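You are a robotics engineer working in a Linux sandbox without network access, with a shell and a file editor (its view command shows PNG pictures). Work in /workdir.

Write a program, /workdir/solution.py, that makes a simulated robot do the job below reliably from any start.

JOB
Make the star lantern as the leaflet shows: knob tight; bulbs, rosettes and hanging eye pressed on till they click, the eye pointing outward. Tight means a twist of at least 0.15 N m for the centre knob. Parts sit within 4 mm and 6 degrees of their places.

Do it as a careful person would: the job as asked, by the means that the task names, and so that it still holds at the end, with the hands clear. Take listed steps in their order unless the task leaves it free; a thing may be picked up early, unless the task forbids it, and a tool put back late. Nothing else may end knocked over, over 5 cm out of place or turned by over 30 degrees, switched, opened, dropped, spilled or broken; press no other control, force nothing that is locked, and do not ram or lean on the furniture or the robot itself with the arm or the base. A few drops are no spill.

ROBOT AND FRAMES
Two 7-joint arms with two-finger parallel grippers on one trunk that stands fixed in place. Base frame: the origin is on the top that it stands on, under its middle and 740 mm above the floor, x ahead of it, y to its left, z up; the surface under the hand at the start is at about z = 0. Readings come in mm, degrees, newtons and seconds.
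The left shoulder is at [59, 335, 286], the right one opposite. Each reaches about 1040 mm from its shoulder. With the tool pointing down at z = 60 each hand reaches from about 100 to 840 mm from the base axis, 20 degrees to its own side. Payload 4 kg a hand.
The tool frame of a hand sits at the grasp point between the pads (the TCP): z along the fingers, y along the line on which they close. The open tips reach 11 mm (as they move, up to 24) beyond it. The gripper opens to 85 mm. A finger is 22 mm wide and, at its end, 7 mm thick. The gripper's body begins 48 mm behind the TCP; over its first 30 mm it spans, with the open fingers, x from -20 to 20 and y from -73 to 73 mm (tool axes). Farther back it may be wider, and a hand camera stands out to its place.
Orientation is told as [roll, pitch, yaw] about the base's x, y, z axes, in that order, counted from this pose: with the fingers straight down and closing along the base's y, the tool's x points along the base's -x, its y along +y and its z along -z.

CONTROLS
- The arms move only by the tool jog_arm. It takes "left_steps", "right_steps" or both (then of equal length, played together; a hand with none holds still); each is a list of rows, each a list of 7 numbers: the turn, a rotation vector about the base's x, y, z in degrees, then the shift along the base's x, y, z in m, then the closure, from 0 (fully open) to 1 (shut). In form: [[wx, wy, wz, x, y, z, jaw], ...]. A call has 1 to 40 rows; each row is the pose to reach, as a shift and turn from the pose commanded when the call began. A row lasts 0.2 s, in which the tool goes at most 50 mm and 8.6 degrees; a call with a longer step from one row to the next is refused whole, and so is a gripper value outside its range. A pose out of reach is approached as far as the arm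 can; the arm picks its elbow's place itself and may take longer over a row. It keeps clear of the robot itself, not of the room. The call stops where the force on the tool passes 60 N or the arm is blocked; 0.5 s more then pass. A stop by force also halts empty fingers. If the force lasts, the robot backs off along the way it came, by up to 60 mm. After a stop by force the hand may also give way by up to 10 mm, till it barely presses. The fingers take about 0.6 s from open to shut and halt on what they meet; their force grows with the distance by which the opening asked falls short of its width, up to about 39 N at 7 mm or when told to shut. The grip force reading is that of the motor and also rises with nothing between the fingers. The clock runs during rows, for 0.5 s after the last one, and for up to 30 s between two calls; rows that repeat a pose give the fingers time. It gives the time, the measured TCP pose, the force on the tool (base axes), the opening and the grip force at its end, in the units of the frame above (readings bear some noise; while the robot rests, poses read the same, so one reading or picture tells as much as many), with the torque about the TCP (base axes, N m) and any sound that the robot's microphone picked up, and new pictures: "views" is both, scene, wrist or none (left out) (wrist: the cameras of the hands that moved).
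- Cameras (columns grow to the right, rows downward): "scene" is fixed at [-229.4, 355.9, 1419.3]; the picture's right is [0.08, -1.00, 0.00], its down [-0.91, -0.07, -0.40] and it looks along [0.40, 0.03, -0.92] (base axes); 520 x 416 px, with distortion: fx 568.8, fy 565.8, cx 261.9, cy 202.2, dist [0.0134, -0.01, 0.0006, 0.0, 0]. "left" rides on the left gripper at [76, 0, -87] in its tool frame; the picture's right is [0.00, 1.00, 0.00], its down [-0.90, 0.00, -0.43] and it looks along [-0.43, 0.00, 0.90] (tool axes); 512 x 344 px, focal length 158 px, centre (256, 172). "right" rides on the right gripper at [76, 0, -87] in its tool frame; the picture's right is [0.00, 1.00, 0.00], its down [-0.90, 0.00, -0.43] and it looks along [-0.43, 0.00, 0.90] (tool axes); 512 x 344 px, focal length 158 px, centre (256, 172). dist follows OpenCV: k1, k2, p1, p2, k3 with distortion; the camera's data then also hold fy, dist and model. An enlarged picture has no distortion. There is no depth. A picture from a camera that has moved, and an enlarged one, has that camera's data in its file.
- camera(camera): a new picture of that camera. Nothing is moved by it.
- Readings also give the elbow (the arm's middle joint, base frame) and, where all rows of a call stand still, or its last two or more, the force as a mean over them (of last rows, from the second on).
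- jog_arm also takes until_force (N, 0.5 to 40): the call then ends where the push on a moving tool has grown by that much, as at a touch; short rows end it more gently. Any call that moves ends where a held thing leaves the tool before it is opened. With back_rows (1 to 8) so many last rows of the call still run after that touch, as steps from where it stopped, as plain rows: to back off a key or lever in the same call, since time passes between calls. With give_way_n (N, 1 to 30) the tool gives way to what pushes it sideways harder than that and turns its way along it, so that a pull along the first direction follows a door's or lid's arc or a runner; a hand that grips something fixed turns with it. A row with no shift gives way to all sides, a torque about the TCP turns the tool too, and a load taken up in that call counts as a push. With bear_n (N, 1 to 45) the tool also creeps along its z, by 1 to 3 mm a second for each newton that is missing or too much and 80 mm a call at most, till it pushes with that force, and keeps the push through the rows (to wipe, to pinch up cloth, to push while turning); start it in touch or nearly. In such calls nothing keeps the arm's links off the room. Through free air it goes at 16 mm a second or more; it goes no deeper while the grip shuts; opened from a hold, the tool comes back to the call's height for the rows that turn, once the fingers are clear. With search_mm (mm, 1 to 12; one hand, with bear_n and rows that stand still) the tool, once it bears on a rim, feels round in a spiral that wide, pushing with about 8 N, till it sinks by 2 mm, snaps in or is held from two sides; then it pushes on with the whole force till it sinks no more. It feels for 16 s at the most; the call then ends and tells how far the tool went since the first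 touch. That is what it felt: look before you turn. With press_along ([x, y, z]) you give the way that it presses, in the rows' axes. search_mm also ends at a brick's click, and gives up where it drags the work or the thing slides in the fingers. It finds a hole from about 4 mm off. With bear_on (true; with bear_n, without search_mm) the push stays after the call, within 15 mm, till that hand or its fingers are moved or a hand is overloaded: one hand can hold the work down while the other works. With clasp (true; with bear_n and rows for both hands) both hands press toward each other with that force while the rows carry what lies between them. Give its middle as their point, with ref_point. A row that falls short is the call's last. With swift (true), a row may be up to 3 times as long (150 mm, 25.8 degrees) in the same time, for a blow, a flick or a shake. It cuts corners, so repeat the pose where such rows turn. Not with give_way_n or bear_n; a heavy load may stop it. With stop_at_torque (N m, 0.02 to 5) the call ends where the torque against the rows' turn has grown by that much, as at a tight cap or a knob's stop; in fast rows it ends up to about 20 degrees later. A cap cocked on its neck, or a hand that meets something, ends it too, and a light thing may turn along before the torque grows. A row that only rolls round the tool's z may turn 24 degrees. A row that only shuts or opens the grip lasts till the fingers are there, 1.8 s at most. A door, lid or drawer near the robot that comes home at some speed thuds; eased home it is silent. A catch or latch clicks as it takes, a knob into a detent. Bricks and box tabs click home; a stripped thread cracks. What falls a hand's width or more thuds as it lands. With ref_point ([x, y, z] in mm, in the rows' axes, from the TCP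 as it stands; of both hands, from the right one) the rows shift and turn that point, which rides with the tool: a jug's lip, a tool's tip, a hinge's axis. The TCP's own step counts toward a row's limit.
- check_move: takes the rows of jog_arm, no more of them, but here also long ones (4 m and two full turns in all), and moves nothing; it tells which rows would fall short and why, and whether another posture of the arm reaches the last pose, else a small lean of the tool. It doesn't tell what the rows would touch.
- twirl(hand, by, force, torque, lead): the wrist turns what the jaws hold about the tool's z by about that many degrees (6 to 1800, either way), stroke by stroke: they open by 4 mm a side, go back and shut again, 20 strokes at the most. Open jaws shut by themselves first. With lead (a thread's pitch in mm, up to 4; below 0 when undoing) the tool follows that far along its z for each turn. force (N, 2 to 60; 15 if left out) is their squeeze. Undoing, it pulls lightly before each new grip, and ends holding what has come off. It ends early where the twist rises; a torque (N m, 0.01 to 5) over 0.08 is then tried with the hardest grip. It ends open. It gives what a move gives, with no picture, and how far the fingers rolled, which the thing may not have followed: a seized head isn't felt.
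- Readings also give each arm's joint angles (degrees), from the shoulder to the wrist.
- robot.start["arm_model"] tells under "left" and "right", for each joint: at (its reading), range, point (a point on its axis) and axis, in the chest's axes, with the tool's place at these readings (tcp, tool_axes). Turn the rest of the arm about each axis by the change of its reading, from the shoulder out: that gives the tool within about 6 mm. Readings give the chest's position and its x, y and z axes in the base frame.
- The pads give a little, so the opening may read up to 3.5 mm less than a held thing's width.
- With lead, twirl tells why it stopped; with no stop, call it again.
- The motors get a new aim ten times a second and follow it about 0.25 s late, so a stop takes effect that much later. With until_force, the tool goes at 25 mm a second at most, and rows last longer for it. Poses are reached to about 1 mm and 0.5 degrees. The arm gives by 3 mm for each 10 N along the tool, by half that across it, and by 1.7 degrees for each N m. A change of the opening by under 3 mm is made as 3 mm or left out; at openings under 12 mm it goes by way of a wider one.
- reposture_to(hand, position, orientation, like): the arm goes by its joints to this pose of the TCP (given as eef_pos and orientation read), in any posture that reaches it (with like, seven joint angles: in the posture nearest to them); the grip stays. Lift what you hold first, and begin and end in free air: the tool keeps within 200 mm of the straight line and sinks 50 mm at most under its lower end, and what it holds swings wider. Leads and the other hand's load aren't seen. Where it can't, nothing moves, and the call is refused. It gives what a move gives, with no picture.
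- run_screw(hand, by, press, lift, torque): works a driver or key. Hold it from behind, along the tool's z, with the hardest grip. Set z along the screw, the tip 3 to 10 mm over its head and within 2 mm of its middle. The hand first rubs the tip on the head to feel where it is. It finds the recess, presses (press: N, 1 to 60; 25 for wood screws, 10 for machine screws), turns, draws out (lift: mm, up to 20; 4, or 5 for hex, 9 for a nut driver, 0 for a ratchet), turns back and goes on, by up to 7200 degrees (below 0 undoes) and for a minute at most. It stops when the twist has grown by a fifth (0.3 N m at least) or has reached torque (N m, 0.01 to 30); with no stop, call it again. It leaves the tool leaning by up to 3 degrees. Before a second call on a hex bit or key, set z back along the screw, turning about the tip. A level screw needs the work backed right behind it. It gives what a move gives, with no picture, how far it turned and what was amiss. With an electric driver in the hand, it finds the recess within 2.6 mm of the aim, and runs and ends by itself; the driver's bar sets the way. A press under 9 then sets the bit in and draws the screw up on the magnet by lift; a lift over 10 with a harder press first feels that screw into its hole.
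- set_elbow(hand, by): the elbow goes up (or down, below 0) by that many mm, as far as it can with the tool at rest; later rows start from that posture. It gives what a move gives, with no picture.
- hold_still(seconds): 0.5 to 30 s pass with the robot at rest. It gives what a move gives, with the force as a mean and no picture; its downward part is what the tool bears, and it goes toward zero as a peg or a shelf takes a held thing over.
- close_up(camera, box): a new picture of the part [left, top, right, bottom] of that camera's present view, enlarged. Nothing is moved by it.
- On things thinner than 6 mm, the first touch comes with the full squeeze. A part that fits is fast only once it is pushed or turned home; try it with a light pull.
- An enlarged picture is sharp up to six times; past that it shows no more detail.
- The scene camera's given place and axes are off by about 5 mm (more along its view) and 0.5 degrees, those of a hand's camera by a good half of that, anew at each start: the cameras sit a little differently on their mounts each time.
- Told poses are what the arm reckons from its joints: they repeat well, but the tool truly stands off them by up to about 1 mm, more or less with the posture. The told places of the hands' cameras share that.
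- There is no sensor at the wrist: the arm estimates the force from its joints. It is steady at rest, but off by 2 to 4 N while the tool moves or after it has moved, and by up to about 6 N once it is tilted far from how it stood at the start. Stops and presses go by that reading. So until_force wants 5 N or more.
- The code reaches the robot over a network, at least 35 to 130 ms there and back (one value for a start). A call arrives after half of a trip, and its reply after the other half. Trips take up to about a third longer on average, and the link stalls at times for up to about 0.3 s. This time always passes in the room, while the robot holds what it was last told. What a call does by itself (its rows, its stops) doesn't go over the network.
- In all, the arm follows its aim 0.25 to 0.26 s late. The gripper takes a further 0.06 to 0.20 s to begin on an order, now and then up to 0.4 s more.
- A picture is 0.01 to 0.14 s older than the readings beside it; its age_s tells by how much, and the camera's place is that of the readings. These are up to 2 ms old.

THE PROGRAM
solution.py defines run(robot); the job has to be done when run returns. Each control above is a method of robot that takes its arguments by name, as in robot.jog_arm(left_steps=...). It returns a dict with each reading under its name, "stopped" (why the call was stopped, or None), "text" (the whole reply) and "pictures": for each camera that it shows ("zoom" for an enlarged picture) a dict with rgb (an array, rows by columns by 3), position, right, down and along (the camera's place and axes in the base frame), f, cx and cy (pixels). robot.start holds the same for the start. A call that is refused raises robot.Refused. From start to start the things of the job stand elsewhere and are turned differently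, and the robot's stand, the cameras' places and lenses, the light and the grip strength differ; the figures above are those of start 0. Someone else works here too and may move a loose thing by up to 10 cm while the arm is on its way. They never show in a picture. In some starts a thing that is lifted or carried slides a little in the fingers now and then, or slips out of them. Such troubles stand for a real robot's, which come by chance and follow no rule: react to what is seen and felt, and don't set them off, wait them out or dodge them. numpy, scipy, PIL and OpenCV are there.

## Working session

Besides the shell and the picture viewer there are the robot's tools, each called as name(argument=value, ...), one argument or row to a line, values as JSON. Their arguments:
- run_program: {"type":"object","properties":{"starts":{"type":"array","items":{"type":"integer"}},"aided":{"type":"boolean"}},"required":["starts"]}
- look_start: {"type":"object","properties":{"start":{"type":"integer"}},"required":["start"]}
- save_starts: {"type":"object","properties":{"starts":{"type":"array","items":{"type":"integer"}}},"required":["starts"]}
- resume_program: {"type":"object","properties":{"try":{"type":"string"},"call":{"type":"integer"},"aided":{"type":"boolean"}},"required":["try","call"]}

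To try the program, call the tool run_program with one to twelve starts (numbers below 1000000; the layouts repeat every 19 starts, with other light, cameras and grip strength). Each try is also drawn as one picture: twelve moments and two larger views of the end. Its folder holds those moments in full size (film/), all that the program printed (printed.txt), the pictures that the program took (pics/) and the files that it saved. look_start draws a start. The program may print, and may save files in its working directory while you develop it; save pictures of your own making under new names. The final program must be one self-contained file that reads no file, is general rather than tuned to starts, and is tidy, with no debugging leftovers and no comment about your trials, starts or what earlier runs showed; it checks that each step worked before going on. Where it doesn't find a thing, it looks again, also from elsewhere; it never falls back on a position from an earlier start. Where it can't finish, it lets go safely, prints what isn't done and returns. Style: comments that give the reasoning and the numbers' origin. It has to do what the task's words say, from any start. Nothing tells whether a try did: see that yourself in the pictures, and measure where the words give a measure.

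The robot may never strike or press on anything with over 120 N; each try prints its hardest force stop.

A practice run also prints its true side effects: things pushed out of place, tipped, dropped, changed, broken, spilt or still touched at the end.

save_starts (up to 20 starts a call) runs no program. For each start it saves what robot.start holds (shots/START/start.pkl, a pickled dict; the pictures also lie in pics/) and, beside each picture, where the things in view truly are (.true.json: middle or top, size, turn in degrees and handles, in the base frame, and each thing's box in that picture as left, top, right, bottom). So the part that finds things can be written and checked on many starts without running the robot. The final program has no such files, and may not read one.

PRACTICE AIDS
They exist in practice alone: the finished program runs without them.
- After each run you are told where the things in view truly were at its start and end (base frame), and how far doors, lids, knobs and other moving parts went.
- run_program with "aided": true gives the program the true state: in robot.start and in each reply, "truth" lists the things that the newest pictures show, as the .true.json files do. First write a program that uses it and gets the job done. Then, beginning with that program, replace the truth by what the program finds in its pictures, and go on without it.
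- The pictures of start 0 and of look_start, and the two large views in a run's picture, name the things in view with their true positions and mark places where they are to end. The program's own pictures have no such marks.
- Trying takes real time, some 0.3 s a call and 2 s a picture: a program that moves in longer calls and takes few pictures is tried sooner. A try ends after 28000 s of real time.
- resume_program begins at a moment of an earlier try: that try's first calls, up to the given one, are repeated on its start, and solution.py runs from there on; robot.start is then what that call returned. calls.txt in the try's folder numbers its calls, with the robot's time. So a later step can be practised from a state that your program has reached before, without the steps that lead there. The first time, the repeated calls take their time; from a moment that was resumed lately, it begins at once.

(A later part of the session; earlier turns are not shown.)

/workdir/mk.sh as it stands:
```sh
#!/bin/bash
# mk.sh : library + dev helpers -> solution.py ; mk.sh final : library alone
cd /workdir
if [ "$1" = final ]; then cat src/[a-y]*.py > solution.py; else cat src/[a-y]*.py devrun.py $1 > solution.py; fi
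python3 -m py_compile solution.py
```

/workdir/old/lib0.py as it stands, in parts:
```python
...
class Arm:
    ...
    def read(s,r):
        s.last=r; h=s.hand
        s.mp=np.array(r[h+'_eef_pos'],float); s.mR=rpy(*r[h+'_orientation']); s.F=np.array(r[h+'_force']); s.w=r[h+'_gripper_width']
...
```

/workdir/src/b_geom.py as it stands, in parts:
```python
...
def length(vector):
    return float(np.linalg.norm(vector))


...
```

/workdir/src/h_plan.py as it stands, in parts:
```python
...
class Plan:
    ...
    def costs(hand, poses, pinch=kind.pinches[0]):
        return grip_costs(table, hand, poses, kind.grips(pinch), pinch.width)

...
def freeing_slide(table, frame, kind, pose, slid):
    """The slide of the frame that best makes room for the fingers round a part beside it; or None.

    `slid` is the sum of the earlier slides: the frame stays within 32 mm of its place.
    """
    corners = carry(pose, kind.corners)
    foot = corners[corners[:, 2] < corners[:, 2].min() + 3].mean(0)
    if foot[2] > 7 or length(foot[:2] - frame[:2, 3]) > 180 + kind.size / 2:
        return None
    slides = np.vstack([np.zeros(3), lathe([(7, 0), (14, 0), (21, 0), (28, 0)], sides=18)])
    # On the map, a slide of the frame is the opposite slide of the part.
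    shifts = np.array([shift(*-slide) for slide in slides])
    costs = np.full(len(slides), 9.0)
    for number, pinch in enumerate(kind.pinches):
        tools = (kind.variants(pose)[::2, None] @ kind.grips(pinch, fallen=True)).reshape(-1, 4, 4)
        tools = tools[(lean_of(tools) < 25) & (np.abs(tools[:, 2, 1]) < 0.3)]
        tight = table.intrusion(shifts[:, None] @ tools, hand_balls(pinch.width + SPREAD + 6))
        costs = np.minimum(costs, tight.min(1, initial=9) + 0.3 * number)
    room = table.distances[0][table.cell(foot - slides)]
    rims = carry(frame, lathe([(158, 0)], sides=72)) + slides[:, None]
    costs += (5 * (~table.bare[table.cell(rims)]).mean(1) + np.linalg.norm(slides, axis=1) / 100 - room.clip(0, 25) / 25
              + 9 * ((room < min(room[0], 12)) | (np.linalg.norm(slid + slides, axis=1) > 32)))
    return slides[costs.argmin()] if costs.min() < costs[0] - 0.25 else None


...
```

```bash
cd /workdir && cp -r src old/src_v6 && python3 - <<'E'
p='src/h_plan.py'; s=open(p).read()
old="""    return slides[costs.argmin()] if costs.min() < costs[0] - 0.25 else None
"""
new="""    # Outside the rim it may be the leaflet that is in the way, and that doesn't slide along.
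    outward = (foot - frame[:3, 3]) * [1, 1, 0]
    costs += 9 * (length(outward) > 150) * (slides @ outward > 0)
    return slides[costs.argmin()] if costs.min() < costs[0] - 0.25 else None
"""
assert s.count(old)==1; open(p,'w').write(s.replace(old,new))
E
cat src/c_shapes.py src/d_view.py
```

```text
# ---------------------------------------------------------------------------------------------
# Shapes: lists of (colour, corners) of convex bodies, those in front last. The sizes are measured
# from enlarged pictures of the parts. Colour None only hides; "solid" is whatever isn't table.
# ---------------------------------------------------------------------------------------------

def lathe(profile, x=0.0, sides=32):
    """The corners of a round body with these (radius, height) pairs."""
    angles = np.arange(sides) * 2 * np.pi / sides
    return np.array([[x + r * math.cos(a), r * math.sin(a), z] for r, z in profile for a in angles])


def prism(corners, low, high):
    return np.array([[x, y, z] for x, y in corners for z in (low, high)], float)


def block(x0, x1, y0, y1, low, high):
    return prism([(x0, y0), (x1, y0), (x1, y1), (x0, y1)], low, high)


def hoop(inner, outer, high, pieces, x=0.0):
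    """A flat ring as convex pieces."""
    angles = np.linspace(0, 2 * np.pi, pieces + 1)
    return [prism([(x + r * math.cos(a), r * math.sin(a)) for r in (inner, outer) for a in pair], 0, high)
            for pair in zip(angles, angles[1:])]


def around(count, corners):
    return [carry(turn(z=360 * k / count), corners) for k in range(count)]


def dyed(colour, bodies):
    return [(colour, corners) for corners in bodies]


def moved(pose, shape):
    return [(colour, carry(pose, corners)) for colour, corners in shape]


def bodies_of(shape):
    return [corners for _, corners in shape]


def low_first(bodies):
    return sorted(bodies, key=lambda corners: corners[:, 2].max())


def skin_of(shape, count=200):
    """Points spread evenly over the shape's surface, with their outward normals and their colours."""
    hulls = [ConvexHull(corners) for corners in bodies_of(shape)]
    faces = np.vstack([hull.points[hull.simplices] for hull in hulls])
    normals = np.vstack([hull.equations[:, :3] for hull in hulls])
    colours = np.repeat([colour for colour, _ in shape], [len(hull.simplices) for hull in hulls])
    areas = np.linalg.norm(np.cross(faces[:, 1] - faces[:, 0], faces[:, 2] - faces[:, 0]), axis=1)
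    chance = np.random.default_rng(0)
    drawn = chance.choice(len(faces), 20 * count, p=areas / areas.sum())
    points = np.einsum("ni,nij->nj", chance.dirichlet([1, 1, 1], len(drawn)), faces[drawn])
    lifted = np.column_stack([points + 0.2 * normals[drawn], np.ones(len(drawn))])
    # Of the points that no other body covers, each next one is the farthest from those before it.
    gaps, chosen = 1e6 * np.all([(lifted @ hull.equations.T).max(1) > 0 for hull in hulls], 0), []
    for _ in range(count):
        chosen.append(gaps.argmax())
        gaps = np.minimum(gaps, np.linalg.norm(points - points[chosen[-1]], axis=1))
    return points[chosen], normals[drawn[chosen]], colours[drawn[chosen]]


# The frame: origin under its post, the red tab along x.
TAB = block(147, 177.4, -11.9, 11.9, 0, 7.7)
WHEEL = [*hoop(141.9, 154.2, 7.9, 60), lathe([(42.6, 0), (42.6, 7.9)], sides=48),
         *around(5, block(30, 145, -11.8, 11.8, 0, 7.9))]
SOCKETS = around(5, lathe([(6.8, 7.9), (6.8, 20.1), (6.1, 20.8)], x=60.8))
POST_WIDTH = 8.0
PEGS = [*around(5, lathe([(2.8, 7.9), (2.8, 16.8)], x=-148, sides=12)),
        lathe([(2.8, 7.7), (2.8, 16.8)], x=167.2, sides=12), lathe([(4, 7.9), (4, 37.7), (3, 39.7)], sides=12)]
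FRAME = [("red", TAB), *dyed("wood", WHEEL + PEGS), *dyed("green", SOCKETS)]
# A star point: origin under its large hole, tip along x; a plate and the handle on it.
POINT = [prism([(-46.5, -9.3), (-46.5, 9.3), (-11.7, 34.7), (-11.7, -34.7), (88.8, 0)], 0, 8.8),
         block(18.5, 56.7, -6, 6, 8.8, 21)]
# A bulb, upright: origin at the underside of the collar between stem and glass.
STEM = [lathe([(3.0, -13), (3.85, -11.8), (3.85, 0)]), lathe([(7.1, 0), (7.1, 4.7)])]
GLASS = [lathe([(8.0, 4.7), (8.45, 10.4), (8.4, 14.4), (6.8, 18.4), (4.3, 21.4), (1.7, 23.2)])]
# The flower: a petal along x.
FLOWER = [lathe([(32, 0), (32, 4)], sides=40),
          *around(10, prism([(30, -9.4), (30, 9.4), (36.7, 2.8), (37.5, 0), (36.7, -2.8)], 0, 4)),
          lathe([(18.5, 4), (18.5, 13.3)])]
KNOB = [lathe([(13.47, 0), (13.47, 11), (11.15, 15.9), (7.1, 18.25), (2, 19)])]
ROSETTE = [lathe([(18.25, 0), (19.2, 11.9), (16.3, 16.6), (10.75, 21.1), (2, 22)])]
# The hanging eye: origin under its boss, the ring along x.
EYE = [*hoop(9.0, 13.1, 6.1, 24, x=20.2), lathe([(9.05, 0), (9.05, 14.2)])]


def tip_reach(width):
    """How far the finger tips stand beyond the TCP: they swing on links of 57 mm."""
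    return math.sqrt(57.15 ** 2 - (min(width, 86) / 2 - 5.5) ** 2) - 32.7


def finger_bodies(width):
    """What the gripper hides from its own camera, in the tool's frame, with a small margin."""
    tip, inner = tip_reach(width), width / 2 - 1.0
    pad = block(-12, 12, inner, inner + 10, tip - 40, tip + 1)
    back = block(-9, 9, inner + 5, inner + 17, tip - 45, tip - 6)
    links = np.vstack([block(-15, 15, inner, inner + 30, tip - 50, tip - 36), block(-20, 20, 4, 75, -70, -55)])
    palm = block(-20, 30, -45, 45, -85, -62)
    return [body * [1, side, 1] for body in (pad, back, links) for side in (1, -1)] + [palm]


def hand_balls(width):
    """Balls that enclose fingers, gripper, camera and wrist, in the tool's frame.

    Each is x, y, z, radius and the gap wished for round it: small at the finger tips, whose
    place and neighbours are known well.
    """
    tip, half = tip_reach(width), width / 2
    finger = [(x, half + 3.5, tip - 3.5, 3.5, 3) for x in (-7.5, 0, 7.5)]
    finger += [(x, half + 7, tip - 14, 8, 4) for x in (-4, 4)]
    finger += [(0, half + 10, tip - 33, 17, 6), (0, 0.3 * half + 36, -40, 23, 10), (0, 0.15 * half + 42, -66, 24, 12)]
    body = [(0, 0, -82, 40), (0, 0, -115, 42), (-42, 0, -105, 23), (81, 0, -98, 22), (48, 0, -125, 20),
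            (52, 30, -160, 26), (52, -30, -160, 26), *[(0, 0, z, 48) for z in range(-160, -311, -50)]]
    return np.array([(x, side * y, *rest) for x, y, *rest in finger for side in (1, -1)]
                    + [(*ball, 12) for ball in body], float)



# ---------------------------------------------------------------------------------------------
# Pictures
# ---------------------------------------------------------------------------------------------

# In the plane (log red/green, log blue/green) each colour lies on a ray from the origin; shade
# leaves it in place and gloss moves it inward. Each entry is the ray's range of angles and the
# least and the greatest distance, once the table's blue has been balanced to TABLE_TINT.
TINTS = {
    "red": (-20, 12, 0.16, 9),
    "pink": (10, 50, 0.2, 9),
    "purple": (50, 95, 0.3, 9),
    "blue": (95, 152, 0.33, 9),
    "glossy blue": (95, 126, 0.17, 9),
    "table": (115, 192, 0.0, 0.42),
    "green": (197, 235, 0.12, 9),
    "wood": (250, 320, 0.14, 9),
    "gold": (250, 289, 0.3, 9),
    "yellow": (262, 286, 0.45, 9),
}
# The gold of the knob is also seen in the wood and in the yellow point.
LOOKALIKES = {"gold": ("wood", "yellow")}
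TABLE_TINT = np.array([0.835, 1.0, 1.145])


class View:
    """A picture with its camera. `eye` is the camera's pose (x right, y down, z along)."""

    def __init__(self, picture, mount, gains, hidden=()):
        self.told = np.eye(4)
        axes = np.array([picture["right"], picture["down"], picture["along"]], float).T
        self.told[:3, :3] = Rotation.from_matrix(axes).as_matrix()
        self.told[:3, 3] = picture["position"]
        self.eye = self.told @ mount
        self.inward = inverse(self.eye)
        self.f = float(picture["f"])
        # The told centre counts from the picture's corner, array indices from a pixel's middle.
        self.centre = np.array([picture["cx"], picture["cy"]], float) - 0.5
        self.rgb = cv2.GaussianBlur(picture["rgb"].astype(np.float32), (0, 0), 0.7) * np.float32(gains)
        self.size = self.rgb.shape[:2]
        self.masks = colour_masks(self.rgb)
        self.blind = self.silhouette(hidden)

    def to_pixels(self, in_camera):
        return self.centre + self.f * in_camera[..., :2] / np.maximum(in_camera[..., 2:], 1.0)

    def project(self, points):
        return self.to_pixels(carry(self.inward, points))

    def at_height(self, pixels, z):
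        """The points at height z that these pixels show."""
        flat = (np.asarray(pixels, float) - self.centre) / self.f
        rays = np.concatenate([flat, np.ones_like(flat[..., :1])], -1) @ self.eye[:3, :3].T
        return self.eye[:3, 3] + rays * (z - self.eye[2, 3]) / np.minimum(rays[..., 2:], -1e-3)

    def paint(self, canvas, points, value):
        """Fills the outline of the convex body with these corners."""
        points = in_front(self.inward, points)
        if len(points):
            fill_hull(canvas, self.project(points), value)

    def silhouette(self, bodies):
        canvas = np.zeros(self.size, np.uint8)
        for corners in bodies:
            self.paint(canvas, corners, 1)
        return canvas

    def scale(self, point):
        """Pixels for a millimetre at that point."""
        return self.f / max(carry(self.inward, point)[2], 15.0)

    def overlook(self, shape, colours):
        """Lets the shape count as bare table, except where something of these colours lies before it."""
        middle = self.at_height(np.array(self.size[::-1]) / 2, 0)
        scale = self.scale(middle)

        def covered_by(wanted):
            canvas = np.zeros(self.size, np.uint8)
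            for own, corners in shape:
                self.paint(canvas, corners, int(wanted(own)))
            return cv2.dilate(canvas, brush(3 * scale)) > 0

        covered, thing = covered_by(bool), np.zeros(self.size, np.uint8)
        for colour in colours:
            found, radius = self.masks[colour] & ~covered_by(colour.__eq__), 1
            if colour == "gold":
                # The knob mirrors other colours, so all that is strange round a patch of gold counts.
                evidence, radius = self.evidence(shape, colour, 27, middle), 6.5
                core = cv2.GaussianBlur(evidence, (0, 0), 4 * scale) > 0.55
                found = (evidence > 0.25) & (cv2.dilate(core.astype(np.uint8), brush(14 * scale)) > 0)
                found = cv2.morphologyEx(found.astype(np.uint8), cv2.MORPH_CLOSE, brush(2 * scale))
            # Opening drops pale fringes along edges or, from the gold, the points' borders and handles.
            kept = cv2.morphologyEx(found.astype(np.uint8), cv2.MORPH_OPEN, brush(radius * scale))
            self.masks[colour][covered] = kept[covered]
            thing |= kept
        # Closing takes in gilt and gloss.
        thing = cv2.morphologyEx(thing, cv2.MORPH_CLOSE, brush(9 * scale))[covered] > 0
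        self.masks["solid"][covered], self.masks["table"][covered] = thing, ~thing

    def evidence(self, background, colour, width, point):
        """How each pixel speaks for (1) or against (-1) a thing of that colour and width near the point.

        What looks as the background should speaks against it, unless it has the same colour. On the
        lantern any other colour counts half, since glossy things mirror it. Shadows don't count.
        """
        masks, scale, value = colour_masks(self.rgb), self.scale(point), self.rgb.max(-1)
        names, canvas = ["table", *dict(background)], np.zeros(self.size, np.uint8)
        for own, corners in background:
            self.paint(canvas, corners, names.index(own))
        explained, alike = np.zeros((2, *self.size), bool)
        for number, name in enumerate(names):
            due = cv2.dilate((canvas == number).astype(np.uint8), brush(2 * scale)) > 0
            if name == "table" and masks[name].any():
                due &= value > 0.7 * np.median(value[masks[name]])
            if (name, colour) == ("yellow", "gold"):
                # The point's plate is evenly lit, the knob is streaked.
                streaked = cv2.dilate(value, brush(4 * scale)) > 1.25 * cv2.erode(value, brush(4 * scale))
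                due &= cv2.erode(streaked.astype(np.uint8), brush(5 * scale)) == 0
            explained |= due & masks[name]
            alike |= due & (name in (colour, *LOOKALIKES.get(colour, ())))

        def small(mask):
            """A patch much wider than the thing is a leaflet, or gloss."""
            closed = cv2.morphologyEx(mask.astype(np.uint8), cv2.MORPH_CLOSE, brush(2 * scale))
            core = cv2.distanceTransform(closed, cv2.DIST_L2, 5) > (width / 2 + 6) * scale
            return mask & (cv2.distanceTransform((~core).astype(np.uint8), cv2.DIST_L2, 5) > (width / 2 + 9) * scale)

        weights = np.select([(self.blind > 0) | (masks[colour] & alike), small(masks[colour] & ~alike), explained,
                             small(masks["solid"] & ~explained) & (canvas > 0)], [0, 1, -1, 0.5], 0)
        return cv2.GaussianBlur(weights.astype(np.float32), (0, 0), 0.8 * scale)


def brush(radius):
    return cv2.getStructuringElement(cv2.MORPH_ELLIPSE, (2 * round(radius) + 1,) * 2)


def colour_masks(rgb):
    """Where the picture shows each of TINTS, "white", or any "solid" thing rather than the table."""
    logs, value = np.log(rgb + 4), rgb.max(-1)
    redness, blueness = logs[..., 0] - logs[..., 1], logs[..., 2] - logs[..., 1]
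    angle, strength = np.degrees(np.arctan2(blueness, redness)), np.hypot(redness, blueness)
    # Deep shadow takes on the colour of the room, so dark places have to show more of their own.
    doubt = 5 / (value + 1)
    masks = {name: ((angle - low) % 360 < high - low) & (strength > least + doubt) & (strength < most)
             for name, (low, high, least, most) in TINTS.items()}
    pale = blueness - redness < 0.11
    masks["white"] = pale & (strength < 0.3) & (value > 35)
    masks["blue"] |= masks.pop("glossy blue")
    masks["table"] &= ~pale & ~masks["blue"]
    masks["solid"] = np.any([found for name, found in masks.items() if name != "table"], 0) | (pale & (value > 35))
    return masks


def table_gains(view):
    """Factors for red, green and blue that undo the colour cast of a camera that is over the table.

    The commonest colour below it, short of the leaflets, is the table's.
    """
    points = view.at_height(np.moveaxis(np.indices(view.size)[::-1], 0, -1), 0)
    below = (np.linalg.norm(points[..., :2] - view.eye[:2, 3], axis=-1) < 250) & (points[..., 0] < 540)
    colours = view.rgb[below & (view.blind == 0)] + 4
    ratios = np.log(colours / colours[:, 1:2])
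    common = np.median(ratios, 0)
    for spread in (0.2, 0.1, 0.05):
        common = np.average(ratios, 0, np.exp(-((ratios - common) ** 2).sum(1) / spread ** 2) + 1e-9)
    return TABLE_TINT / np.exp(common)


def in_front(in_camera, corners):
    """The corners of what is left of a convex body when it is cut off 15 mm before the camera."""
    depth = carry(in_camera, corners)[:, 2] - 15
    ahead = depth > 0
    part = (depth[ahead, None] / (depth[ahead, None] - depth[~ahead]))[..., None]
    cuts = corners[ahead, None] * (1 - part) + corners[~ahead] * part
    return np.vstack([corners[ahead], cuts.reshape(-1, 3)])


def fill_hull(canvas, pixels, value):
    corners = np.clip(np.round(pixels * 8), -2e5, 2e5).astype(np.int32)
    cv2.fillConvexPoly(canvas, cv2.convexHull(corners), value, shift=3)


def sample(image, pixels):
    """The image at these (column, row) places, an array n x m x 2, interpolated."""
    places = pixels.astype(np.float32)
    return cv2.remap(image, places[..., 0], places[..., 1], cv2.INTER_LINEAR, borderMode=cv2.BORDER_REPLICATE)


def outline(view, shape, in_camera, spacing):
    """Points on the borders that the shape's colours should have in the picture.

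    Gives the points (shape's frame), their outward normals (picture) and their colours.
    """
    colours = sorted({colour for colour, _ in shape}, key=str)
    canvas = np.zeros(view.size, np.uint8)
    points, normals, labels = [np.zeros((0, 3))], [np.zeros((0, 2))], [np.zeros(0, int)]
    for colour, corners in shape:
        corners = in_front(in_camera, corners)
        pixels = view.to_pixels(carry(in_camera, corners))
        if len(pixels) == 0 or (pixels.max(0) < 0).any() or (pixels.min(0) > view.size[::-1]).any():
            continue
        label = colours.index(colour) + 1 if colour else 255
        fill_hull(canvas, pixels, label)
        ring = cv2.convexHull(pixels.astype(np.float32), returnPoints=False)[:, 0]
        after = np.roll(ring, -1)
        sides = pixels[after] - pixels[ring]
        spans = np.maximum(np.linalg.norm(sides, axis=1), 1e-6)
        ends = np.cumsum(spans)
        along = np.arange(spacing / 2, ends[-1], spacing)
        side = np.searchsorted(ends, along)
        part = 1 - (ends[side] - along) / spans[side]
        # Equal steps in the picture are unequal ones on an edge that runs into the distance.
        near, far = (carry(in_camera, corners[end[side]])[:, 2] for end in (ring, after))
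        part = (part * near / (part * near + (1 - part) * far))[:, None]
        points.append(corners[ring[side]] * (1 - part) + corners[after[side]] * part)
        normals.append(sides[side][:, ::-1] * [1, -1] / spans[side, None])
        labels.append(np.full(len(side), label))
    points, normals, labels = np.vstack(points), np.vstack(normals), np.concatenate(labels)
    canvas[view.blind > 0] = 255
    pixels = view.to_pixels(carry(in_camera, points))
    keep = (labels < 255) & (pixels > 5).all(1) & (pixels < np.array(view.size[::-1]) - 6).all(1)
    points, normals, labels, pixels = points[keep], normals[keep], labels[keep], pixels[keep]
    solid = colours.index("solid") + 1 if "solid" in colours else -1
    for step in (-2.0, 2.5, 4.0):
        column, row = np.round(pixels + step * normals).astype(int).T
        there = canvas[row, column]
        borders = (there == 0) | ((there != labels) & (there != 255) & (labels != solid))
        keep = there == labels if step < 0 else borders
        points, normals, labels, pixels = points[keep], normals[keep], labels[keep], pixels[keep]
    return points, normals, np.array(colours, object)[labels - 1]


def find_edges(view, pixels, normals, colours, reach):
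    """How far along each normal its colour really ends (NaN where it doesn't within reach)."""
    steps = np.arange(-reach - 5, reach + 6, dtype=float)
    lines = pixels[:, None] + steps[None, :, None] * normals[:, None]
    inside = np.zeros(lines.shape[:2], np.float32)
    for colour in set(colours):
        inside[colours == colour] = sample(view.masks[colour].astype(np.float32), lines[colours == colour])
    drop = ndimage.correlate1d(inside, np.array([1, 1, 1, 0, -1, -1, -1]) / 3.0, axis=1, mode="nearest")
    drop[sample(view.blind.astype(np.float32), lines) > 0] = 0
    score = np.where(np.abs(steps) <= reach, drop - 0.25 * np.abs(steps) / reach, -1)
    rows, best = np.arange(len(pixels)), score.argmax(1)
    # The mask's border depends on its thresholds; the steepest change of colour near it doesn't.
    fine = np.arange(-3.0, 3.01, 0.5)
    lines = pixels[:, None] + (steps[best, None] + fine)[..., None] * normals[:, None]
    profile = sample(view.rgb, lines)
    slope = np.linalg.norm(profile[:, 4:] - profile[:, :-4], axis=2) / np.sqrt(
        profile[:, 2:-2].sum(2) + 20)
    weight = np.maximum(slope - 0.75 * slope.max(1, keepdims=True), 0) + 1e-9
    offsets = steps[best] + (weight * fine[2:-2]).sum(1) / weight.sum(1)
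    return np.where(drop[rows, best] > 0.6, offsets, np.nan)


def fit_outlines(views, shape, placing, spread, reaches):
    """Finds the numbers x for which the shape's outline lies best on the pictures' edges.

    placing(x) lists the shape's pose in each camera; x = 0 is the first guess and `spread` says
    how far off each number may be. Edges are sought within each of `reaches` (mm) in turn.
    Also gives the share of the outline that then lies on an edge.
    """
    spread = np.asarray(spread, float)
    x = np.zeros(len(spread))
    share = 0.0
    for reach in reaches:
        matches, total = [], 0
        for view, in_camera in zip(views, placing(x)):
            points, normals, colours = outline(view, shape, in_camera, 3.0)
            total += len(points)
            if len(points) == 0:
                matches.append((points, normals, np.zeros(0), np.zeros(0)))
                continue
            seen = carry(in_camera, points)
            pixels, scale = view.to_pixels(seen), view.f / np.median(seen[:, 2])
            window = int(np.clip(reach * scale, 3, 70))
            offsets = find_edges(view, pixels, normals, colours, window)
            found = np.isfinite(offsets)
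            goal = ((pixels * normals).sum(1) + offsets)[found]
            matches.append((points[found], normals[found], goal, np.full(found.sum(), max(window / 5, 0.8))))
        slack = np.concatenate([match[3] for match in matches])
        if len(slack) < 12:
            return x, 0.0

        def misfit(trial):
            return np.concatenate([
                (view.to_pixels(carry(in_camera, points)) * normals).sum(1) - goal
                for view, in_camera, (points, normals, goal, _) in zip(views, placing(trial), matches)])

        for _ in range(4):
            error = misfit(x)
            slopes = np.stack([(misfit(x + step) - error) / 0.01 for step in np.eye(len(x)) * 0.01], 1)
            # Neighbouring points err together, so each counts as if it were 3 pixels unsure.
            weight = 1 / (1 + (error / slack) ** 2) ** 2 / 3.0 ** 2
            normal = slopes.T @ (slopes * weight[:, None]) + np.diag(spread ** -2)
            x = x - np.linalg.solve(normal, slopes.T @ (weight * error) + x / spread ** 2)
        share = float((np.abs(misfit(x)) < 4 * slack).sum()) / total
    return x, share


def fit_pose(view, shape, guess, pivot, spread, reaches):
    """The shape's pose and the share of its outline that fits.

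    `spread` is for shifts along and turns about the axes of the pose `pivot`.
    """
    before, after = view.inward @ pivot, inverse(pivot) @ guess
    x, share = fit_outlines([view], shape, lambda x: [before @ nudge(x) @ after], spread, reaches)
    return pivot @ nudge(x) @ after, share


def match(view, shape, guesses, radius):
    """The guess whose silhouette best covers its colours when slid by up to `radius` mm.

    Gives it, so slid along the table, and a score that is 1 for a full cover with bare table all
    round. Coarse, but unlike a fit it needs no close first guess.
    """
    corners = np.vstack(bodies_of(shape))
    scale = view.scale(carry(guesses[0], corners.mean(0)))
    # Some 70 pixels across the shape are enough to tell its heading.
    shrink = min(1.0, 70 / (np.ptp(corners, axis=0).max() * scale))
    reach = max(2, round(radius * scale * shrink))
    colours = sorted({colour for colour, _ in shape})
    seen = np.array([view.project(carry(guess, corners)) for guess in guesses])
    seen = (np.clip(seen, -1000, 1500) + 0.5) * shrink - 0.5
    origin = np.floor(seen.min((0, 1))) - 5
    width, height = (seen.max((0, 1)) + 7 - origin).astype(int)

    def window(mask):
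        """What the fingers hide or the picture cuts off counts half."""
        image = cv2.resize(np.where(view.blind, np.float32(0.5), mask), None, fx=shrink, fy=shrink,
                           interpolation=cv2.INTER_AREA)
        return cv2.warpAffine(image, np.column_stack([np.eye(2), reach - origin]),
                              (width + 2 * reach, height + 2 * reach), borderValue=0.5)

    images = [window(~view.masks["table"]), *(window(view.masks[colour]) for colour in colours)]
    ends = np.cumsum([len(body) for _, body in shape])
    best, best_score = guesses[0], -1.0
    for guess, pixels in zip(guesses, seen):
        canvas = np.zeros((height, width), np.uint8)
        for (colour, _), body in zip(shape, np.split(pixels - origin, ends)):
            fill_hull(canvas, body, colours.index(colour) + 1)
        # Colours bleed by a pixel, so the rim that has to be bare begins beyond that.
        rim = (cv2.dilate(canvas, np.ones((9, 9))) > 0) & (cv2.dilate(canvas, np.ones((3, 3))) == 0)
        areas = [(rim, -1.0), *((canvas == k + 1, 1 / len(colours)) for k in range(len(colours)))]
        scores = sum(cv2.matchTemplate(image, area.astype(np.float32), cv2.TM_CCORR) * (weight / max(area.sum(), 1))
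                     for image, (area, weight) in zip(images, areas))
        _, score, _, place = cv2.minMaxLoc(scores)
        if score > best_score:
            middle = carry(guess, corners.mean(0))
            there = view.at_height(view.project(middle) + (np.array(place) - reach) / shrink, middle[2])
            best, best_score = shift(*(there - middle)) @ guess, score
    return best, best_score
```

```bash
cd /workdir && ./mk.sh drop.py && df -h . | tail -1
```

```text
/dev/vda        252G  9.7G   72G  12% /
```

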